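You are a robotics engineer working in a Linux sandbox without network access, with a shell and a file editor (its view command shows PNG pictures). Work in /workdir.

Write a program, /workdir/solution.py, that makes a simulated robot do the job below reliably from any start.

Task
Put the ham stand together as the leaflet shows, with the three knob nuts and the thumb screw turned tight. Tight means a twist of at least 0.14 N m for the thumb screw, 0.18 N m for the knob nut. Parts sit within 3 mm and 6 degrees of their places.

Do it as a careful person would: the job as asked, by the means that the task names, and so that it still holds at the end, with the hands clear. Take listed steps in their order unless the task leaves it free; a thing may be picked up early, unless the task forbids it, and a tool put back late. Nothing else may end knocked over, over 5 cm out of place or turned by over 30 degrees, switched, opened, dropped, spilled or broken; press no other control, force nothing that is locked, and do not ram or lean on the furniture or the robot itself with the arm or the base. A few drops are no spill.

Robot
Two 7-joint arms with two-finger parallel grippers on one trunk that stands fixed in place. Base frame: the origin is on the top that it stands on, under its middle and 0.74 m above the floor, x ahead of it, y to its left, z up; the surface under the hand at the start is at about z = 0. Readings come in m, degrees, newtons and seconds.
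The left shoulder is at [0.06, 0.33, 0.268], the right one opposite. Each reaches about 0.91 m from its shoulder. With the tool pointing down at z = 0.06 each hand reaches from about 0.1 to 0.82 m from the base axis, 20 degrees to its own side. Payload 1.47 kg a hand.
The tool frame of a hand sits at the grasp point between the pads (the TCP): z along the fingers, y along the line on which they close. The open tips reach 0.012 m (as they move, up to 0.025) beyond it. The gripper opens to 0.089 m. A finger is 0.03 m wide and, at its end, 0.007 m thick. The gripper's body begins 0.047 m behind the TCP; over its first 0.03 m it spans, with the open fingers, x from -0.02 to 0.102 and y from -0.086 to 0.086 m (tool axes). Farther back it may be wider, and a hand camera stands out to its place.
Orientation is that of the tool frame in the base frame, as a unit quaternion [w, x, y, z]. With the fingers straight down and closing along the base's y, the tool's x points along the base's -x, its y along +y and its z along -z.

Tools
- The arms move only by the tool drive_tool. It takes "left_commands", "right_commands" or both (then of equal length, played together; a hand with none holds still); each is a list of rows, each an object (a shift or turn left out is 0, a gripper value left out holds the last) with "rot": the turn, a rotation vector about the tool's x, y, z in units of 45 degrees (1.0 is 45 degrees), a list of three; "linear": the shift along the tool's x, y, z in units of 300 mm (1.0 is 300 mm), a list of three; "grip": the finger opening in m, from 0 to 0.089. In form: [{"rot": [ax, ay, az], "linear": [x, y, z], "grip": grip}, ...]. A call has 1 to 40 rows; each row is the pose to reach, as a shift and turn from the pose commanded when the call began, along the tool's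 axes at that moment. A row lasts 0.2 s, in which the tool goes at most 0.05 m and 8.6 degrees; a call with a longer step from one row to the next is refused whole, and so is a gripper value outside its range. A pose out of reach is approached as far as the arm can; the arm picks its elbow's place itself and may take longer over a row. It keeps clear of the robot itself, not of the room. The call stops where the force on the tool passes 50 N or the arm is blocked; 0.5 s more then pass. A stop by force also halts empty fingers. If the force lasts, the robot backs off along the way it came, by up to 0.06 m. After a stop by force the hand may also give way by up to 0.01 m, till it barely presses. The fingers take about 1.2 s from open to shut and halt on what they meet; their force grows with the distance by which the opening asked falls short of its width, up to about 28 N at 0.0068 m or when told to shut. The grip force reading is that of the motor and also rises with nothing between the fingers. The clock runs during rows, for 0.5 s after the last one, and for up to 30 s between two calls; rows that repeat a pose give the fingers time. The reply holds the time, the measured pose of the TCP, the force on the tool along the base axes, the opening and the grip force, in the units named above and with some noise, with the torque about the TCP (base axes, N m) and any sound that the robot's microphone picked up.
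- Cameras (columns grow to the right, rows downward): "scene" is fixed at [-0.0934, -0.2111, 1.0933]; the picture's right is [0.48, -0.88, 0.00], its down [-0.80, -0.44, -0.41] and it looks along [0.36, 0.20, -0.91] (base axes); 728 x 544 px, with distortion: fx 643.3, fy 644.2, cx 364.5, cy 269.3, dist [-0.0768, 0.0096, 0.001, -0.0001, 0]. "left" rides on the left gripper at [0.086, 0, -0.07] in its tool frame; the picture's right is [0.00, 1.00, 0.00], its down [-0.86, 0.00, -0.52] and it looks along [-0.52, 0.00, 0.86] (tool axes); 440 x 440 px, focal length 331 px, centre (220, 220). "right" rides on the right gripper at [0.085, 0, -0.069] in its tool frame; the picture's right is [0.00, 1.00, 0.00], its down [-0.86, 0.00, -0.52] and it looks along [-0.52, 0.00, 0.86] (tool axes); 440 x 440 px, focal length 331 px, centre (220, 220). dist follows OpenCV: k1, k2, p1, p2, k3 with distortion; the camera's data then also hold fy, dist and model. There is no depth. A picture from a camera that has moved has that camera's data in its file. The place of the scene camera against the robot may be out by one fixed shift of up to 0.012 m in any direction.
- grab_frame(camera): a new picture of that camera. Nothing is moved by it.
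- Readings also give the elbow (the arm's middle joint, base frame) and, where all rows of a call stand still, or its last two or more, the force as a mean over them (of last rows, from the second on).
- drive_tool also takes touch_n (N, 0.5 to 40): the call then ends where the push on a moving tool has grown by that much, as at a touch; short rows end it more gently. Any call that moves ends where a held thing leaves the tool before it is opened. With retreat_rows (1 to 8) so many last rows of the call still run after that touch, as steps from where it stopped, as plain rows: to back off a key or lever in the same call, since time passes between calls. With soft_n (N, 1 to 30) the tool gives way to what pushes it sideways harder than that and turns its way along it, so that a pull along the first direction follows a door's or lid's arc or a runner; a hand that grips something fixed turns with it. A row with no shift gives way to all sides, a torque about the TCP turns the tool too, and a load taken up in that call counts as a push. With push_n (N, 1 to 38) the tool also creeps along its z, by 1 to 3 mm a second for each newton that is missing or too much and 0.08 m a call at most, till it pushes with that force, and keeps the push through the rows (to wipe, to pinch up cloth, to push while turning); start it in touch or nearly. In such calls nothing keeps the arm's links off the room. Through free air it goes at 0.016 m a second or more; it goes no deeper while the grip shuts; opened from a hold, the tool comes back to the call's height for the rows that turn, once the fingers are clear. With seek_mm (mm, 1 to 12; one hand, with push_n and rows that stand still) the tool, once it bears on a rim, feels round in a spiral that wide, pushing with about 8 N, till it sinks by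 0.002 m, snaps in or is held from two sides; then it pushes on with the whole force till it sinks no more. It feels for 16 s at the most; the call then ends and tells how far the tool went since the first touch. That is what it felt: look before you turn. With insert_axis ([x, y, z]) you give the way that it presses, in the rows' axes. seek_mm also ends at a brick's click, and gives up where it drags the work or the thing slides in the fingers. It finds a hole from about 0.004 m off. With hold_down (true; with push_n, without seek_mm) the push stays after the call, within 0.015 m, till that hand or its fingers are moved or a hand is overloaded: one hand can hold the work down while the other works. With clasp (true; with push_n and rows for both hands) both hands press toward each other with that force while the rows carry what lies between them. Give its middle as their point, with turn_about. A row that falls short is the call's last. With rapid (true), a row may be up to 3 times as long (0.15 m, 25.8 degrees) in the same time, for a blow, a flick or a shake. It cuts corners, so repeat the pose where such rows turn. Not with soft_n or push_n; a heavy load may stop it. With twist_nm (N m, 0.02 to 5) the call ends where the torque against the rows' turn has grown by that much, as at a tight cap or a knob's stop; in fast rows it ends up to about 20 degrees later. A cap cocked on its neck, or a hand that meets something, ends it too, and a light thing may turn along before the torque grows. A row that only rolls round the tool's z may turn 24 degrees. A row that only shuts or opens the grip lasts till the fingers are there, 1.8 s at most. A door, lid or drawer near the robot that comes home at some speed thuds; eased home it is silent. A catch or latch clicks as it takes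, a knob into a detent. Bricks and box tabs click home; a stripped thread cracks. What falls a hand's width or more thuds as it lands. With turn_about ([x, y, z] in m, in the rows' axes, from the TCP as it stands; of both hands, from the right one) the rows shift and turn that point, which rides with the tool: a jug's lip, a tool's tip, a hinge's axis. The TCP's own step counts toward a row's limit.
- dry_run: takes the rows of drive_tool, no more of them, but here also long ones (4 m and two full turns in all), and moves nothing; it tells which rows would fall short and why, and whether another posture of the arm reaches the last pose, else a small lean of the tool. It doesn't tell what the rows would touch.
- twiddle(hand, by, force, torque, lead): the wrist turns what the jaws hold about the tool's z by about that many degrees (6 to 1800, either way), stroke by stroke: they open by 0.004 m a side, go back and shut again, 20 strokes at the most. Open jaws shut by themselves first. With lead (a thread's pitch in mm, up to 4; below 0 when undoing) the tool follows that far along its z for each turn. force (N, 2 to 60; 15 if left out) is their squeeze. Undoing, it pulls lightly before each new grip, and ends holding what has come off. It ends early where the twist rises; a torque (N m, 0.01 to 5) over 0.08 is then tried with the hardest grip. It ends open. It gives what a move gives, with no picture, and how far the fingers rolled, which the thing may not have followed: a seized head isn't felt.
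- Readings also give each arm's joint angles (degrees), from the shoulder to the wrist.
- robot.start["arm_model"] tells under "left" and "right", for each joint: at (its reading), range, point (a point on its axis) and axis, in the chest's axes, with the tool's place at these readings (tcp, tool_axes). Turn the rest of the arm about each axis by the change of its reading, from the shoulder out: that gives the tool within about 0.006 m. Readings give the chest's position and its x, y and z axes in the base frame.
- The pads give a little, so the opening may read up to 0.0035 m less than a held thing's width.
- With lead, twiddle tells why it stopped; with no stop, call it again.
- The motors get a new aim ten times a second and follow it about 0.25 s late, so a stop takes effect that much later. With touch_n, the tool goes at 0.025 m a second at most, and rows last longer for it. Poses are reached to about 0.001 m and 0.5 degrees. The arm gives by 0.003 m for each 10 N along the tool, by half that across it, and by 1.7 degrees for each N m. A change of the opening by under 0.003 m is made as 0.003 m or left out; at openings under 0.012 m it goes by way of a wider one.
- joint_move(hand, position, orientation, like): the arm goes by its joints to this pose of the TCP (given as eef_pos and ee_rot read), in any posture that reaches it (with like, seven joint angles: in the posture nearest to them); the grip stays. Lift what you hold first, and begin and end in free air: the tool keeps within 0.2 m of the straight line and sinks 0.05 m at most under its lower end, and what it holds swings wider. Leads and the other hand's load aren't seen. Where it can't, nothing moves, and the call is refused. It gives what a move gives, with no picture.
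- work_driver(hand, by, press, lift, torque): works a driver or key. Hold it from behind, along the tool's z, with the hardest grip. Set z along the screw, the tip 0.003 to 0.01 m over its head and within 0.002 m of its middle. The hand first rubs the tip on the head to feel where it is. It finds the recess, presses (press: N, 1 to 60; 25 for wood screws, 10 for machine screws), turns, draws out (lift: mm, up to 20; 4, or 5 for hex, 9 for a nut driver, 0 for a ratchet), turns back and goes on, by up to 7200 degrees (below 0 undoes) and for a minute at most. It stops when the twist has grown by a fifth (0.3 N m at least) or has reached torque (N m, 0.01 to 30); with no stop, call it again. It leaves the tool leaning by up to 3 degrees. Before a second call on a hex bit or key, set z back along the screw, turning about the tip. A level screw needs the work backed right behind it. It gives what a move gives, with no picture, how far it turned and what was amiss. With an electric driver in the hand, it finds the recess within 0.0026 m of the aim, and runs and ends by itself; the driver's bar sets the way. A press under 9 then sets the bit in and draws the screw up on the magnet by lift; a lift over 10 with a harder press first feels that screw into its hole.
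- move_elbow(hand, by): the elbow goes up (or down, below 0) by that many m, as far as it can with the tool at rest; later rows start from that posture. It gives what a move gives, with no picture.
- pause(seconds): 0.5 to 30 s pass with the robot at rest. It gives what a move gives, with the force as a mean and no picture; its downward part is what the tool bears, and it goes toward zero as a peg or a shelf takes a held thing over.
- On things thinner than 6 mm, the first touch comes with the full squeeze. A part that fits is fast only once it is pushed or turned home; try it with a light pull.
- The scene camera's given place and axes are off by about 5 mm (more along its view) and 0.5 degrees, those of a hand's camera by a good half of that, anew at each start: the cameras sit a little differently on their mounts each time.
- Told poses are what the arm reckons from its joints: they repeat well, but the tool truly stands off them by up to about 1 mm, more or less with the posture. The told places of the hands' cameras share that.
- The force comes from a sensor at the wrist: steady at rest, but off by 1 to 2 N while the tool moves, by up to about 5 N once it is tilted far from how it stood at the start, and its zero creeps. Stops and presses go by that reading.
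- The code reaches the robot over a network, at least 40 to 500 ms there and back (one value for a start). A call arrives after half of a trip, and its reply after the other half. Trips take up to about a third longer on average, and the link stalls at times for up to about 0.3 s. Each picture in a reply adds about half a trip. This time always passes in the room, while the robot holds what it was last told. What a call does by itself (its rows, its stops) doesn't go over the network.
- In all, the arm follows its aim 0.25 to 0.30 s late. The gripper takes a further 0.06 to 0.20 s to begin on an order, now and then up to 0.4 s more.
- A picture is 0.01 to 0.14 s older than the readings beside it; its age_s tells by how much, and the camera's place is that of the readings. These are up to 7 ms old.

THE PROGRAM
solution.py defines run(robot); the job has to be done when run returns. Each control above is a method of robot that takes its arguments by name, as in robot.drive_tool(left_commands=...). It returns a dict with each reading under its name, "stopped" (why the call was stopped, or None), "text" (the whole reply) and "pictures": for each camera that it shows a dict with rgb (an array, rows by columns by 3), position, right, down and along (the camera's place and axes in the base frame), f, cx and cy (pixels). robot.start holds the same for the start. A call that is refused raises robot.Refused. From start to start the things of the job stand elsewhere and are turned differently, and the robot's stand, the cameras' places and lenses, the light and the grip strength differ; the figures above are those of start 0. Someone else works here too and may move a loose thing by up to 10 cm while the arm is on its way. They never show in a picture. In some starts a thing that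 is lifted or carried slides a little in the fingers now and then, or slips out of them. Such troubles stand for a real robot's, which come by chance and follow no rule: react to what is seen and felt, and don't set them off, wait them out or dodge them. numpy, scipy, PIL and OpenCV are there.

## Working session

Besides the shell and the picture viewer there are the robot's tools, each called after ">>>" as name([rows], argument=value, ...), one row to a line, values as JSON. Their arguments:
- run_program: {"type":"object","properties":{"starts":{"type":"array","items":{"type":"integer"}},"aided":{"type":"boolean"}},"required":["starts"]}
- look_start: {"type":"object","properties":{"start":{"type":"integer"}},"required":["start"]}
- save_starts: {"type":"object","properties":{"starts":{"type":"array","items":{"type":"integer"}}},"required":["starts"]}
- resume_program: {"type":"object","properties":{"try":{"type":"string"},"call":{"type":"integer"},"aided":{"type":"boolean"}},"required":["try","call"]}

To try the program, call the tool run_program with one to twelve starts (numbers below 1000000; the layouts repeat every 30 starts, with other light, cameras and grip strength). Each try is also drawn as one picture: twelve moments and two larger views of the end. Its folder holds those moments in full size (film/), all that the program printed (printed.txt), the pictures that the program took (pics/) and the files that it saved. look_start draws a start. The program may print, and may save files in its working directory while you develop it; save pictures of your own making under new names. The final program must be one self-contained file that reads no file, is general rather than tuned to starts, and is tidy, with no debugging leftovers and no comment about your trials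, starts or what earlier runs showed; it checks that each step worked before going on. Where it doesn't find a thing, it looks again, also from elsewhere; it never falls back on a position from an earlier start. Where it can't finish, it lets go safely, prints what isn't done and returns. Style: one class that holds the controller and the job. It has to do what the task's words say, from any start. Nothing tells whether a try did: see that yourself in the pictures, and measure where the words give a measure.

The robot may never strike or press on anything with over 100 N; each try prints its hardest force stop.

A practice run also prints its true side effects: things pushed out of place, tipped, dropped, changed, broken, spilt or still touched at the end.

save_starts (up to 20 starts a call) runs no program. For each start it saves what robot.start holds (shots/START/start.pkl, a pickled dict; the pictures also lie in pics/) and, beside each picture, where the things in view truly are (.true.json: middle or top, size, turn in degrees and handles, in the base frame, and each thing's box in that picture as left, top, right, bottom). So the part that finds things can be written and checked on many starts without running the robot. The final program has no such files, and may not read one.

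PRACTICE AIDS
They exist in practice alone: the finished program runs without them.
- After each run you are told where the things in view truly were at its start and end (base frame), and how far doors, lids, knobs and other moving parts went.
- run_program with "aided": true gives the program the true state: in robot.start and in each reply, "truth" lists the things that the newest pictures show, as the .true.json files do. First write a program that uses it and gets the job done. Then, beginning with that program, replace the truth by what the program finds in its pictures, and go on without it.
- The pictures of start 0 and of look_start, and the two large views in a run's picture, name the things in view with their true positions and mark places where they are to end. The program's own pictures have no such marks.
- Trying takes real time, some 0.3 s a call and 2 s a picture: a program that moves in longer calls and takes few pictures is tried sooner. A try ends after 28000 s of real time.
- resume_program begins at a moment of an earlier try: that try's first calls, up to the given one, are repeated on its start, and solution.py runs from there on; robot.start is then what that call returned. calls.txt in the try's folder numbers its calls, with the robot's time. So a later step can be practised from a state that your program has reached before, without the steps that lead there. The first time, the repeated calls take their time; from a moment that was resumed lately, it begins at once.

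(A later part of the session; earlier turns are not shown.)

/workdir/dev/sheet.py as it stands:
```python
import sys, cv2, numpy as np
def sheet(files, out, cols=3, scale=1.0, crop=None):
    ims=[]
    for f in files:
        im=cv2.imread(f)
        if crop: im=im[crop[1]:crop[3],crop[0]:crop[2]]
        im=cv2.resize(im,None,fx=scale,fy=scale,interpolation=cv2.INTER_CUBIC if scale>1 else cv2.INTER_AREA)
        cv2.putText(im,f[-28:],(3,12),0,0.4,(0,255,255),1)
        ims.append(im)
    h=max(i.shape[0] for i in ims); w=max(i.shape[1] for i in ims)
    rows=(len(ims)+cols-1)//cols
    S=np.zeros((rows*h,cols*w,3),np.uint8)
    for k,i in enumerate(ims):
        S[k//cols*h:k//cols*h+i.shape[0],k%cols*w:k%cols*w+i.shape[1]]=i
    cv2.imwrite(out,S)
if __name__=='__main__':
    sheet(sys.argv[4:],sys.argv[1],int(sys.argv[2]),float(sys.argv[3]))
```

>>> resume_program(try="007_start9", call=37, aided=true)

```text
start 9: the program ran to its end; ended at 60 s after 17 calls; force stops 0; side effects: ham nut1 is still touched; picture: runs/008_start9/film.png
truly, at the start (base frame, m): ham stand board middle [0.278, 0.17, 0.029], turned -90.0 degrees; column middle [0.472, 0.442, 0.043], turned 129.0 degrees; square arm middle [0.255, 0.525, 0.067], turned -90.0 degrees; hoop middle [0.34, 0.525, 0.063], turned -90.0 degrees; cradle block middle [0.208, -0.159, 0.01], turned 179.0 degrees; swivel cradle middle [0.44, -0.248, 0.031], turned 113.0 degrees; drip dish middle [0.458, -0.081, 0.012], turned 161.0 degrees; knob nut middle [0.126, 0.152, 0.01], turned 79.0 degrees; knob nut middle [0.451, 0.166, 0.01], turned -171.0 degrees; knob nut middle [0.444, 0.06, 0.01], turned 162.0 degrees; thumb screw middle [0.104, -0.038, 0.019], turned -78.0 degrees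; leaflet middle [0.65, 0.103, 0.133], turned -87.0 degrees
truly, at the end (base frame, m): ham stand board middle [0.278, 0.171, 0.029], turned -90.0 degrees; column middle [0.279, 0.306, 0.069], turned 90.0 degrees; hoop middle [0.34, 0.525, 0.063], turned -90.0 degrees; cradle block middle [0.208, -0.159, 0.01], turned 179.0 degrees; swivel cradle middle [0.44, -0.248, 0.031], turned 113.0 degrees; drip dish middle [0.458, -0.081, 0.012], turned 161.0 degrees; knob nut middle [0.126, 0.152, 0.01], turned 79.0 degrees; knob nut middle [0.338, 0.305, 0.048], turned -15.0 degrees; knob nut middle [0.517, 0.126, 0.01], turned 162.0 degrees; thumb screw middle [0.104, -0.038, 0.019], turned -78.0 degrees; leaflet middle [0.65, 0.103, 0.133], turned -87.0 degrees
1 turn left [0.3391 0.3057 0.0736] err [0. 0. 0.] 0.0 None q [5.1, -20.2, -0.1, 166.2, 0.0, 34.0, 4.7] F [-1.5, -1.4, -1.0] T [-0.09, 0.05, 0.0] w 0.0313 27.8 t 43.3 {'wall': 6.1}
2 turn left [0.3387 0.3054 0.0711] err [0. 0. 0.] 0.0 None q [12.3, -19.8, -8.4, 166.3, -5.1, 33.4, -36.5] F [-3.0, -2.7, 0.9] T [-0.05, -0.04, 0.04] w 0.0313 27.9 t 44.5 {'wall': 6.1}
   3 grab_frame 1.3
([0.338, 0.305, 0.048], 106.0, 0, [0.038, 0.057])
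4 pull left [0.3387 0.3054 0.0711] err [0. 0. 0.] 0.0 None q [12.3, -19.8, -8.3, 166.3, -5.3, 33.4, -36.5] F [-1.7, -3.0, -1.8] T [-0.01, -0.06, 0.0] w 0.0313 28.4 t 45.9 {'wall': 6.4}
   5 grab_frame 1.8
([0.338, 0.305, 0.048], 106.0, 0, [0.038, 0.057])
6 back left [0.3387 0.3054 0.0711] err [0. 0. 0.] 0.0 None q [12.3, -19.8, -8.3, 166.3, -5.3, 33.4, -36.5] F [-3.1, -2.8, 1.1] T [0.01, -0.05, 0.0] w 0.0313 27.9 t 47.0 {'wall': 5.6}
7 open left [0.3388 0.3054 0.0711] err [0. 0. 0.] 0.0 None q [12.3, -19.8, -8.3, 166.3, -5.3, 33.3, -36.6] F [0.0, 0.3, -0.2] T [-0.03, 0.0, 0.0] w 0.0391 0.0 t 48.4 {'wall': 6.0}
   8 grab_frame 1.1
([0.338, 0.305, 0.048], 106.0, 0, [0.038, 0.057])
9 back left [0.3399 0.3062 0.0707] err [0. 0. 0.] 0.0 None q [-2.5, -19.4, 8.4, 166.1, 5.4, 33.3, 46.1] F [0.2, 0.2, -0.3] T [-0.03, 0.02, 0.0] w 0.0391 0.0 t 50.0 {'wall': 4.2}
10 shut left [0.3397 0.3064 0.0706] err [0. 0. 0.] 0.0 None q [-2.5, -19.4, 8.4, 166.0, 5.3, 33.4, 46.1] F [-0.6, 1.0, 0.1] T [-0.01, 0.02, 0.02] w 0.0313 28.3 t 51.2 {'wall': 4.4}
   11 grab_frame 1.6
([0.338, 0.305, 0.048], 106.0, 0, [0.038, 0.057])
12 turn left [0.3399 0.305  0.0705] err [0. 0. 0.] 0.0 None q [7.1, -19.1, -2.3, 166.0, -1.4, 33.3, -9.0] F [-1.8, -0.3, 2.7] T [-0.05, 0.04, 0.03] w 0.0313 27.9 t 52.5 {'wall': 5.8}
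   13 grab_frame 1.0
([0.338, 0.305, 0.048], 46.0, 0, [0.038, 0.057])
14 regrip left [0.3396 0.3063 0.069 ] err [0. 0. 0.] 0.0 None q [-2.6, -19.2, 8.5, 166.2, 5.6, 33.0, 45.7] F [-0.2, 0.5, 0.1] T [-0.04, 0.0, 0.03] w 0.0313 28.0 t 55.5 {'wall': 9.4}
15 turn left [0.3396 0.3051 0.069 ] err [0. 0. 0.] 0.0 None q [7.0, -19.0, -2.3, 166.3, -1.1, 32.6, -9.5] F [-1.6, 0.4, 2.7] T [-0.03, 0.03, 0.03] w 0.0313 27.7 t 56.8 {'wall': 6.5}
   16 grab_frame 1.9
([0.338, 0.305, 0.048], -15.0, 0, [0.038, 0.057])
17 regrip left [0.3392 0.3057 0.0674] err [0. 0. 0.] 0.0 None q [-2.8, -19.0, 8.9, 166.4, 5.6, 32.3, 46.1] F [-1.6, 2.1, 0.1] T [0.01, 0.04, 0.01] w 0.0313 28.1 t 59.8 {'wall': 9.7}
```

```bash
cd /workdir; d=$(ls -d runs/* | tail -1);  fs=($(ls $d/pics/*left.png | tail -n 6)); python3 dev/sheet.py tmp/a.png 6 0.7 ${fs[@]}
```

```text
(no output)
```

View /workdir/tmp/a.png

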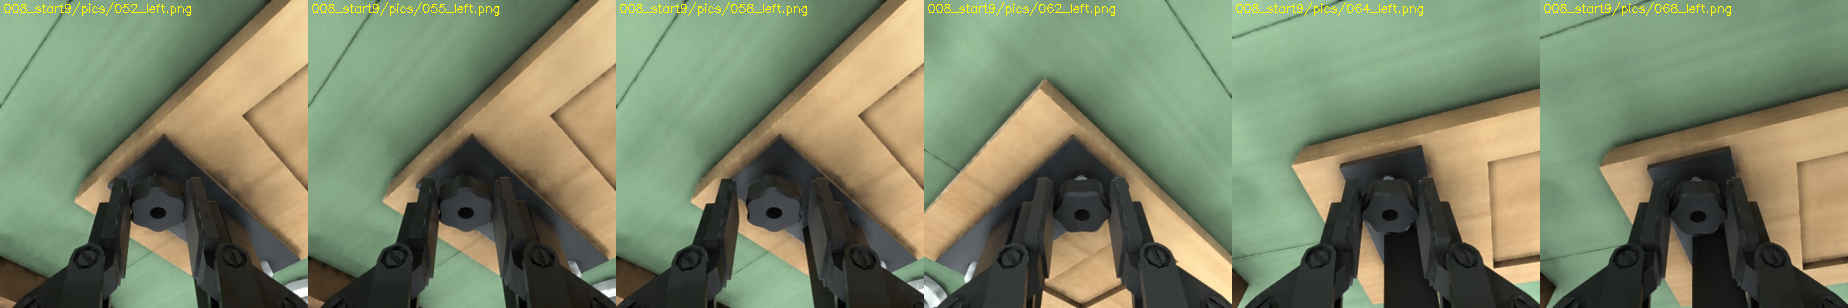

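```bash
cd /workdir && ls -la . dev runs tmp && cat dev/base.py
```

```text
.:
total 40
drwxr-xr-x  8 agent agent 4096 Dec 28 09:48 .
drwxr-xr-x 22 root  root  4096 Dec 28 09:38 ..
drwxr-xr-x  2 agent agent 4096 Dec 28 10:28 dev
drwxr-xr-x  2 agent agent 4096 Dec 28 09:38 pics
drwxr-xr-x  8 agent agent 4096 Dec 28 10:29 runs
drwxr-xr-x 32 agent agent 4096 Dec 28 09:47 shots
-rw-r--r--  1 agent agent 5002 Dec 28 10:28 solution.py
drwxr-xr-x  3 agent agent 4096 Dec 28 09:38 start0
drwxr-xr-x  2 agent agent 4096 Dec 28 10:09 tmp

dev:
total 60
drwxr-xr-x 2 agent agent 4096 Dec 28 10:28 .
drwxr-xr-x 8 agent agent 4096 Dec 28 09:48 ..
-rw-r--r-- 1 agent agent 4146 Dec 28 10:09 base.py
-rw-r--r-- 1 agent agent  712 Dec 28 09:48 e1.py
-rw-r--r-- 1 agent agent 1843 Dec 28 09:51 e2.py
-rw-r--r-- 1 agent agent 1473 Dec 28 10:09 e3.py
-rw-r--r-- 1 agent agent  872 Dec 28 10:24 e4.py
-rw-r--r-- 1 agent agent  856 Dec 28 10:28 e5.py
-rw-r--r-- 1 agent agent 2488 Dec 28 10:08 m1.py
-rw-r--r-- 1 agent agent 3361 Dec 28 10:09 m2.py
-rw-r--r-- 1 agent agent  616 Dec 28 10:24 m3.py
-rw-r--r-- 1 agent agent 5053 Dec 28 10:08 meas.py
-rw-r--r-- 1 agent agent  753 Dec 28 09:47 sheet.py

runs:
total 32
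drwxr-xr-x 8 agent agent 4096 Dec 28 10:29 .
drwxr-xr-x 8 agent agent 4096 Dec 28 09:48 ..
drwxr-xr-x 4 agent agent 4096 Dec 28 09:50 003_start0
drwxr-xr-x 4 agent agent 4096 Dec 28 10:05 004_start9
drwxr-xr-x 4 agent agent 4096 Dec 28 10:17 005_start9
drwxr-xr-x 4 agent agent 4096 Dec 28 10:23 006_start9
drwxr-xr-x 4 agent agent 4096 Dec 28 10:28 007_start9
drwxr-xr-x 4 agent agent 4096 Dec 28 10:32 008_start9

tmp:
total 2228
drwxr-xr-x 2 agent agent    4096 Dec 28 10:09 .
drwxr-xr-x 8 agent agent    4096 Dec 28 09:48 ..
-rw-r--r-- 1 agent agent  731458 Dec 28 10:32 a.png
-rw-r--r-- 1 agent agent  476553 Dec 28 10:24 b.png
-rw-r--r-- 1 agent agent 1050041 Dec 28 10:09 c.png
-rw-r--r-- 1 agent agent    1596 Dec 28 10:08 par.pkl
-rw-r--r-- 1 agent agent    2708 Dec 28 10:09 par2.pkl
import numpy as np, cv2, pickle, math, time
from scipy.spatial.transform import Rotation as Rot

def qR(q): return Rot.from_quat([q[1],q[2],q[3],q[0]]).as_matrix()
def Rq(R):
    q=Rot.from_matrix(R).as_quat(); return [float(q[3]),float(q[0]),float(q[1]),float(q[2])]
def Rz(a): return Rot.from_euler('z',a,degrees=True).as_matrix()
def Ry(a): return Rot.from_euler('y',a,degrees=True).as_matrix()
def Rx(a): return Rot.from_euler('x',a,degrees=True).as_matrix()
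DOWN=np.diag([-1.,1,-1])
def wrap(a): return (a+180)%360-180
class Log:
    def __init__(s,r): s._r=r; s.start=r.start; s.Refused=r.Refused; s.log=[('start',{},s.strip(r.start))]
    def strip(s,o):
        o=dict(o); o['pictures']={c:dict(p) for c,p in o.get('pictures',{}).items()}; return o
    def __getattr__(s,n):
        f=getattr(s._r,n)
        def g(**kw):
            t=time.time(); o=f(**kw); o['wall']=round(time.time()-t,1); s.log.append((n,kw,s.strip(o)))
            if n in('dry_run','grab_frame'): print('  ',len(s.log)-1,n,o['wall'])
            return o
        return g
    def save(s): pickle.dump(s.log,open('log.pkl','wb'))
class B:
    def __init__(s,robot):
        s.r=Log(robot); s.last=robot.start
        s.truth={}
        s.note(robot.start)
    def note(s,o):
        for t in o.get('truth',[]): s.truth[t['name'] if t['name']!='knob nut' else 'nut%.1f%.1f'%tuple(t['centre'][:2])]=t
    def pose(s,h): return np.array(s.last[h+'_eef_pos']),qR(s.last[h+'_ee_rot'])
    def q(s,h): return np.array(s.last[h+'_joint angles'])
    def rows(s,h,p,R,step=0.04,ang=7,grip=None,hold=1,long=False):
        p0,R0=s.pose(h)
        d=R0.T@(np.array(p)-p0); rv=Rot.from_matrix(R0.T@R).as_rotvec(degrees=True)
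        n=int(max(1,math.ceil(np.linalg.norm(d)/step),math.ceil(np.linalg.norm(rv)/ang)))
        rows=[{'rot':(rv*k/n/45).tolist(),'linear':(d*k/n/0.3).tolist()} for k in range(1,n+1)]
        rows+=[dict(rows[-1]) for _ in range(hold)]
        if grip is not None:
            for r in rows: r['grip']=grip
        return rows
    def move(s,h,p=None,R=None,step=0.04,ang=7,grip=None,hold=1,quiet=False,**kw):
        if R is None: R=s.pose(h)[1]
        if p is None: p=s.pose(h)[0]
        rows=s.rows(h,p,R,step,ang,grip,hold)
        s.last=s.r.drive_tool(**{h+'_commands':rows},**kw)
        s.report('move',h,p,R)
        return s.last
    def report(s,what,h,p=None,R=None):
        L=s.last; P,Q=s.pose(h)
        e=(P-p) if p is not None else np.zeros(3)
        a=np.degrees(Rot.from_matrix(Q.T@R).magnitude()) if R is not None else 0
        known=('stopped','text','time_s','truth','pictures','chest position','chest axes')
        extra={k:v for k,v in L.items() if k not in known and not k.startswith(('left_','right_')) and 'joints allow' not in k}
        print(len(s.r.log)-1,what,h,np.round(P,4),'err',np.round(e*1000,1),'%.1f'%a,L['stopped'],'q',L[h+'_joint angles'],'F',L[h+'_contact_force'],'T',L[h+'_torque'],'w',L[h+'_width'],L[h+'_gripper_force'],'t',L['time_s'],extra)
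    def jmove(s,h,p,R,like=None):
        kw={} if like is None else {'like':[float(x) for x in like]}
        s.last=s.r.joint_move(hand=h,position=[float(x) for x in p],orientation=Rq(R),**kw)
        s.report('jmove',h,p,R)
    def call(s,n,h,**kw):
        s.last=getattr(s.r,n)(hand=h,**kw); s.report(n,h)
    def grip(s,h,w):
        s.last=s.r.drive_tool(**{h+'_commands':[{'grip':w}]}); s.report('grip',h)
    def dry(s,h,p,R):
        return s.r.dry_run(**{h+'_commands':s.rows(h,p,R,hold=0)})['text']
    def snap(s,c):
        o=s.r.grab_frame(camera=c); s.note(o)
        return o
    def go(s,h,p,R):
        """drive if the dry run is fine, else joint move"""
        t=s.dry(h,p,R)
        if 'short' in t:
            print('dry',t)
            try: s.jmove(h,p,R)
            except s.r.Refused as e: print('refused',e); return False
        else: s.move(h,p,R)
        return True
def view(target,yaw,dist,pitch):
    R=Rz(yaw)@Ry(-(pitch-31.2))@DOWN
    al=R@np.array([-0.518,0,0.855])
    cam=np.array(target)-al*dist
    return cam-R@np.array([0.086,0,-0.07]),R
def run(robot):
    b=B(robot)
    try: main(b)
    finally: b.r.save()
```

```bash
cd /workdir && cat dev/e5.py dev/meas.py; cat runs/008_start9/calls.txt | tail -30
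```

```text
def main(b):
    h='left'
    def drive(rows,what,**k):
        b.last=b.r.drive_tool(left_commands=rows,**k); b.report(what,h)
    def roll(a0,a1,n,z=0): return [{'rot':[0,0,(a0+(a1-a0)*(k+1)/n)/45],'linear':[0,0,z/0.3]} for k in range(n)]
    def nut():
        o=b.snap(h); print([(t['centre'],t['yaw'],t['tilt'],t['foot_top_z']) for t in o['truth'] if 'nut' in t['name']][1])
    drive(roll(0,45,3),'turn',push_n=3); 
    drive(roll(0,45,3),'turn',push_n=3); nut()
    drive([{'linear':[0,0,-0.001/0.3]}]*3,'pull'); nut()
    drive([{'linear':[0,0,0.001/0.3]}]*2,'back')
    drive([{'grip':0.039}],'open'); nut()
    drive(roll(0,-90,4),'back')
    drive([{'grip':0.018}],'shut'); nut()
    for k in range(2):
        drive(roll(0,60,3),'turn',push_n=3); nut()
        drive([{'grip':0.039}]+roll(0,-60,3)+[{**roll(0,-60,1)[0],'grip':0.018}],'regrip')
# dev only: measure part dimensions by bundle adjustment on edges
import numpy as np, cv2, json, glob, sys, pickle
from scipy.spatial.transform import Rotation as Rot
from types import SimpleNamespace as NS
np.set_printoptions(precision=4,suppress=True,linewidth=200)
def pose(x=0,y=0,z=0,yaw=0):
    T=np.eye(4); T[:3,:3]=Rot.from_euler('z',yaw,degrees=True).as_matrix(); T[:3,3]=x,y,z; return T
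def load(f):
    j=json.load(open(f[:-4]+'.json')); im=cv2.imread(f)[:,:,::-1]
    T=np.eye(4); T[:3,:3]=Rot.from_matrix(np.array([j['right'],j['down'],j['along']]).T).as_matrix(); T[:3,3]=j['position']
    return NS(name=f,hand='left' if 'left' in f else 'right',T=T,f=j['f'],c=j['cx']-0.5,rgb=im,img=cv2.GaussianBlur(np.sqrt(im.astype(np.float32)*255),(0,0),0.6))
def seg(a,b,n=10):
    a,b=np.array(a,float),np.array(b,float); s=(np.arange(n)+.5)/n*0.9+0.05
    return np.hstack([a+s[:,None]*(b-a),np.tile((b-a)/np.linalg.norm(b-a),(n,1))])
def loop(P,n=10): return np.vstack([seg(P[i],P[(i+1)%len(P)],n) for i in range(len(P))])
def rect(w,l,z,x=0,y=0,n=10): return loop([[x-w/2,y-l/2,z],[x+w/2,y-l/2,z],[x+w/2,y+l/2,z],[x-w/2,y+l/2,z]],n)
def circ(d,x,y,z,n=16,axis='z'):
    a=np.arange(n)/n*2*np.pi; c,s,o=np.cos(a),np.sin(a),0*a
    if axis=='z': return np.c_[x+d/2*c,y+d/2*s,z+o,-s,c,o]
    return np.c_[x+o,y+d/2*c,z+d/2*s,o,-s,c]
def box(w,l,z0,z1,x=0,y=0): return (np.array([x-w/2,y-l/2,z0]),np.array([x+w/2,y+l/2,z1]))
def hidden(P,C,boxes):
    h=np.zeros(len(P),bool)
    for lo,hi in boxes:
        d=C-P; d[np.abs(d)<1e-9]=1e-9
        t0=(lo+2e-4-P)/d; t1=(hi-2e-4-P)/d
        h|=(np.minimum(t0,t1).max(1)<np.maximum(t0,t1).min(1))&(np.maximum(t0,t1).min(1)>0)
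    return h
def corr(c):
    T=np.eye(4); T[:3,:3]=Rot.from_rotvec(c[3:]).as_matrix(); T[:3,3]=c[:3]; return T
def proj(v,Tc,P):
    p=(P-Tc[:3,3])@Tc[:3,:3]; return p[:,:2]/p[:,2:]*v.f+v.c
def fingers(u): return (u[:,1]>268)&(np.abs(u[:,0]-220)>105)
def match(v,Tc,X,E,boxes,r):
    P=E[:,:3]@X[:3,:3].T+X[:3,3]; D=E[:,3:]@X[:3,:3].T
    u=proj(v,Tc,P); t=proj(v,Tc,P+D*1e-4)-u; ln=np.linalg.norm(t,axis=1); t/=ln[:,None]; n=np.c_[-t[:,1],t[:,0]]
    C=X[:3,:3].T@(Tc[:3,3]-X[:3,3])
    ok=~hidden(E[:,:3].copy(),C,boxes)&(u>8).all(1)&(u<432).all(1)&~fingers(u)&(((P-Tc[:3,3])@Tc[:3,2])>0.03)
    i=np.where(ok)[0]
    if len(i)<3: return i[:0],n[:0],np.zeros(0)
    s=np.arange(-r-1,r+1.01,0.25)
    g=0
    for k in(-1,0,1):
        q=(u[i,None]+s[None,:,None]*n[i,None]+k*t[i,None]).astype(np.float32)
        g=g+cv2.remap(v.img,q[...,0],q[...,1],cv2.INTER_CUBIC)/3
    m=np.linalg.norm(g[:,4:]-g[:,:-4],axis=2); s=s[2:-2]
    pk=np.zeros_like(m,bool); pk[:,1:-1]=(m[:,1:-1]>=m[:,2:])&(m[:,1:-1]>m[:,:-2])
    sc=np.where(pk,m*np.exp(-.5*(s/r)**2),0); b=sc.argmax(1); a=np.arange(len(i)); good=sc[a,b]>5
    b=np.clip(b,1,len(s)-2); y0,y1,y2=m[a,b-1],m[a,b],m[a,b+1]
    off=s[b]+0.25*np.clip(.5*(y0-y2)/np.minimum(y0-2*y1+y2,-1e-6),-1,1)
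    d=(n[i]*u[i]).sum(1)+off
    return i[good],n[i][good],d[good]
def solve(bodies,par,free,radii=(6,4,3,2,2,1.5,1.5),prior={}):
    """bodies: list of (name,builder,views)"""
    def cam(p,v): return v.T@corr(np.array([p[v.hand+str(k)] for k in range(6)]))
    def X(p,n): return pose(p[n+'X'],p[n+'Y'],p.get(n+'Z',0),np.degrees(p[n+'A']))
    for r in radii:
        M=[]
        for n,b,vs in bodies:
            E,bx=b(par)
            M.append([match(v,cam(par,v),X(par,n),E,bx,r) for v in vs])
        def res(p):
            out=[]
            for (n,b,vs),ms in zip(bodies,M):
                E,_=b(p); x=X(p,n); P=E[:,:3]@x[:3,:3].T+x[:3,3]
                for v,(i,nn,d) in zip(vs,ms): out.append((proj(v,cam(p,v),P[i])*nn).sum(1)-d)
            return np.concatenate(out)
        for it in range(3):
            r0=res(par); J=np.stack([(res({**par,k:par[k]+1e-6})-r0)/1e-6 for k in free],1)
            w=1/(1+(r0/(r/2.5))**2)
            H=J.T@(J*w[:,None])+np.eye(len(free))*1e4
            dx=np.linalg.solve(H,-J.T@(w*r0))
            for k,d in zip(free,dx): par[k]+=d
    print('n',len(r0),'med',np.median(np.abs(r0)))
    print(' '.join(f'{k}={par[k]*1000:.2f}' for k in free))
    return cam,X
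def draw(bodies,par,cam,X,out,k=3,size=130,cols=5):
    ims=[]
    for n,b,vs in bodies:
        E,bx=b(par); x=X(par,n)
        for v in vs:
            Tc=cam(par,v); C=x[:3,:3].T@(Tc[:3,3]-x[:3,3]); P=E[:,:3]@x[:3,:3].T+x[:3,3]
            u=proj(v,Tc,P)[~hidden(E[:,:3].copy(),C,bx)]
            im=cv2.resize(np.ascontiguousarray(v.rgb[:,:,::-1]),None,fx=k,fy=k,interpolation=cv2.INTER_CUBIC)
            for p in u: cv2.circle(im,tuple(np.round(((p+.5)*k-.5)*16).astype(int)),16,(255,0,255),-1,cv2.LINE_AA,4)
            c=np.clip((u.min(0)+u.max(0))/2,size/2,440-size/2); a=((c-size/2)*k).astype(int)
            ims.append(im[a[1]:a[1]+size*k,a[0]:a[0]+size*k])
    while len(ims)%cols: ims.append(ims[0]*0)
    cv2.imwrite(out,np.vstack([np.hstack(ims[i:i+cols]) for i in range(0,len(ims),cols)]))
def V(*ids,run='runs/004_start9'): return [load(glob.glob(f'{run}/pics/{i:03d}_[lr]*.png')[0]) for i in ids]
25 29.0 s drive_tool
26 29.1 s grab_frame
27 30.8 s drive_tool
28 32.4 s drive_tool
29 34.0 s drive_tool
30 34.1 s grab_frame
31 35.6 s drive_tool
32 35.7 s grab_frame
33 37.3 s drive_tool
34 39.2 s drive_tool
35 40.6 s drive_tool
36 40.7 s grab_frame
37 42.1 s drive_tool
38 43.3 s drive_tool
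39 44.5 s drive_tool
40 44.6 s grab_frame
41 45.9 s drive_tool
42 45.9 s grab_frame
43 47.0 s drive_tool
44 48.4 s drive_tool
45 48.5 s grab_frame
46 50.0 s drive_tool
47 51.2 s drive_tool
48 51.3 s grab_frame
49 52.5 s drive_tool
50 52.6 s grab_frame
51 55.5 s drive_tool
52 56.8 s drive_tool
53 56.9 s grab_frame
54 59.8 s drive_tool
```

View /workdir/start0/pics/000_scene.png

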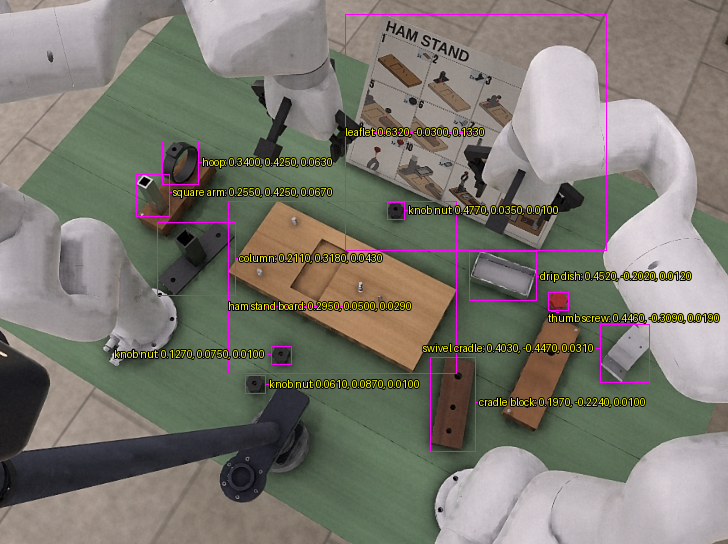

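```bash
cd /workdir && ls runs/003_start0 runs/003_start0/pics runs/004_start9/pics | head -150; cat dev/e2.py; cat shots/0/pics/000_scene.true.json | head -c 3000; cat dev/sheet.py
```

```text
runs/003_start0:
calls.txt
film
film.png
pics
printed.txt
solution.py

runs/003_start0/pics:
000_left.json
000_left.png
000_right.json
000_right.png
000_scene.json
000_scene.png
003_left.json
003_left.png
006_left.json
006_left.png
008_left.json
008_left.png
011_left.json
011_left.png
013_left.json
013_left.png
015_left.json
015_left.png
018_left.json
018_left.png
020_left.json
020_left.png
022_left.json
022_left.png
025_left.json
025_left.png
027_left.json
027_left.png
029_left.json
029_left.png

runs/004_start9/pics:
000_left.json
000_left.png
000_right.json
000_right.png
000_scene.json
000_scene.png
001_scene.json
001_scene.png
007_left.json
007_left.png
011_left.json
011_left.png
014_left.json
014_left.png
017_left.json
017_left.png
024_left.json
024_left.png
028_left.json
028_left.png
035_left.json
035_left.png
038_left.json
038_left.png
045_left.json
045_left.png
048_left.json
048_left.png
052_left.json
052_left.png
055_left.json
055_left.png
062_left.json
062_left.png
069_left.json
069_left.png
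072_left.json
072_left.png
081_left.json
081_left.png
084_left.json
084_left.png
088_left.json
088_left.png
091_left.json
091_left.png
098_left.json
098_left.png
102_left.json
102_left.png
109_left.json
109_left.png
113_left.json
113_left.png
116_left.json
116_left.png
123_left.json
123_left.png
130_left.json
130_left.png
133_left.json
133_left.png
140_left.json
140_left.png
147_left.json
147_left.png
156_right.json
156_right.png
160_right.json
160_right.png
163_right.json
163_right.png
166_right.json
166_right.png
173_right.json
173_right.png
179_right.json
179_right.png
183_right.json
183_right.png
189_right.json
189_right.png
192_right.json
192_right.png
196_right.json
196_right.png
199_right.json
199_right.png
206_right.json
206_right.png
209_right.json
209_right.png
212_right.json
212_right.png
215_right.json
215_right.png
222_right.json
222_right.png
228_right.json
228_right.png
231_right.json
231_right.png
238_right.json
238_right.png
244_right.json
244_right.png
248_right.json
248_right.png
251_right.json
def orbit(b,h,c,yaws,dist,pitch,up=0.25):
    first=True
    for y in yaws:
        p,R=view(c,y,dist,pitch)
        if first:
            P,Q=b.pose(h); b.move(h,[P[0],P[1],max(P[2],up)])
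            if not b.go(h,[p[0],p[1],max(p[2],up)],R): continue
            first=False
        if b.go(h,p,R): b.snap(h)
def main(b):
    b.snap('scene')
    T=b.truth
    orbit(b,'left',T['column']['centre'],[-20,-60,-100,-150],0.24,31)
    orbit(b,'left',T['column']['centre'],[-100,-50],0.22,0)
    orbit(b,'left',T['column']['centre'],[-51,39],0.24,60)
    orbit(b,'left',[0.3,0.53,0.07],[-90,-45,-135,-180],0.25,31)
    orbit(b,'left',[0.3,0.53,0.07],[-90],0.22,0)
    orbit(b,'left',[0.3,0.53,0.07],[-90,-130],0.24,65)
    b.move('right',[0.35,-0.4,0.3])
    orbit(b,'left',[0.28,0.17,0.02],[-90,-45,-135,-180],0.42,31,0.3)
    orbit(b,'left',[0.28,0.27,0.02],[-180,-90],0.25,31,0.3)
    orbit(b,'left',[0.28,0.12,0.02],[-180,-90,-30],0.22,31,0.3)
    orbit(b,'left',[0.28,0.12,0.03],[-180],0.2,65,0.3)
    orbit(b,'left',[0.44,0.06,0.01],[-30,-90],0.15,31,0.3)
    orbit(b,'left',[0.44,0.06,0.01],[-90],0.16,0,0.2)
    orbit(b,'left',[0.44,0.06,0.01],[-90],0.17,60,0.2)
    b.move('left',b.pose('left')[0]+[0,0.1,0.25])
    b.move('left',[0.35,0.35,0.35])
    orbit(b,'right',T['swivel cradle']['centre'],[23,68,113,158],0.2,31)
    orbit(b,'right',T['swivel cradle']['centre'],[113],0.2,0)
    orbit(b,'right',T['swivel cradle']['centre'],[113,68],0.2,62)
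    orbit(b,'right',T['drip dish']['centre'],[30,70,120,160],0.2,31)
    orbit(b,'right',T['cradle block']['centre'],[45,90,135,180],0.22,31)
    orbit(b,'right',T['cradle block']['centre'],[90],0.22,0)
    orbit(b,'right',T['thumb screw']['centre'],[135,180],0.17,31)
    orbit(b,'right',T['thumb screw']['centre'],[170],0.2,60)
    orbit(b,'right',[0.3,-0.23,0.02],[90,135,180],0.25,31)
{"time_s": 0.0, "things": [{"name": "ham stand board", "centre": [0.295, 0.05, 0.029], "size": [0.38, 0.17, 0.058], "yaw": -90.0, "tilt": 0, "foot_top_z": [0.0, 0.058], "box": [228, 201, 456, 373]}, {"name": "column", "centre": [0.211, 0.318, 0.043], "size": [0.05, 0.156, 0.085], "yaw": -100.0, "tilt": 0, "foot_top_z": [0.0, 0.085], "box": [157, 222, 235, 295]}, {"name": "square arm", "centre": [0.255, 0.425, 0.067], "size": [0.022, 0.022, 0.125], "yaw": -90.0, "tilt": 0, "foot_top_z": [0.004, 0.129], "box": [136, 174, 169, 216]}, {"name": "hoop", "centre": [0.34, 0.425, 0.063], "size": [0.022, 0.078, 0.114], "yaw": -90.0, "tilt": 0, "foot_top_z": [0.006, 0.12], "box": [162, 141, 198, 184]}, {"name": "cradle block", "centre": [0.197, -0.224, 0.01], "size": [0.15, 0.05, 0.02], "yaw": 17.0, "tilt": 0, "foot_top_z": [0.0, 0.02], "box": [430, 357, 475, 451]}, {"name": "swivel cradle", "centre": [0.403, -0.447, 0.031], "size": [0.044, 0.1, 0.061], "yaw": -106.0, "tilt": 0, "foot_top_z": [0.0, 0.061], "box": [600, 324, 649, 382]}, {"name": "drip dish", "centre": [0.452, -0.202, 0.012], "size": [0.056, 0.11, 0.024], "yaw": 7.0, "tilt": 0, "foot_top_z": [0.0, 0.024], "box": [469, 251, 536, 300]}, {"name": "knob nut", "centre": [0.061, 0.087, 0.01], "size": [0.031, 0.031, 0.019], "yaw": 35.0, "tilt": 0, "foot_top_z": [0.0, 0.019], "box": [245, 375, 265, 393]}, {"name": "knob nut", "centre": [0.127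, 0.075, 0.01], "size": [0.031, 0.031, 0.019], "yaw": -21.0, "tilt": 0, "foot_top_z": [0.0, 0.019], "box": [271, 346, 291, 364]}, {"name": "knob nut", "centre": [0.477, 0.035, 0.01], "size": [0.031, 0.031, 0.019], "yaw": -87.0, "tilt": 0, "foot_top_z": [0.0, 0.019], "box": [387, 202, 404, 219]}, {"name": "thumb screw", "centre": [0.446, -0.309, 0.019], "size": [0.033, 0.033, 0.038], "yaw": -32.0, "tilt": 0, "foot_top_z": [0.0, 0.038], "box": [548, 292, 568, 310]}, {"name": "leaflet", "centre": [0.632, -0.03, 0.133], "size": [0.42, 0.193, 0.265], "yaw": -89.0, "tilt": 0, "foot_top_z": [0.0, 0.265], "box": [345, 14, 606, 250]}]}import sys, cv2, numpy as np
def sheet(files, out, cols=3, scale=1.0, crop=None):
    ims=[]
    for f in files:
        im=cv2.imread(f)
        if crop: im=im[crop[1]:crop[3],crop[0]:crop[2]]
        im=cv2.resize(im,None,fx=scale,fy=scale,interpolation=cv2.INTER_CUBIC if scale>1 else cv2.INTER_AREA)
        cv2.putText(im,f[-28:],(3,12),0,0.4,(0,255,255),1)
        ims.append(im)
    h=max(i.shape[0] for i in ims); w=max(i.shape[1] for i in ims)
    rows=(len(ims)+cols-1)//cols
    S=np.zeros((rows*h,cols*w,3),np.uint8)
    for k,i in enumerate(ims):
        S[k//cols*h:k//cols*h+i.shape[0],k%cols*w:k%cols*w+i.shape[1]]=i
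    cv2.imwrite(out,S)
if __name__=='__main__':
    sheet(sys.argv[4:],sys.argv[1],int(sys.argv[2]),float(sys.argv[3]))
```

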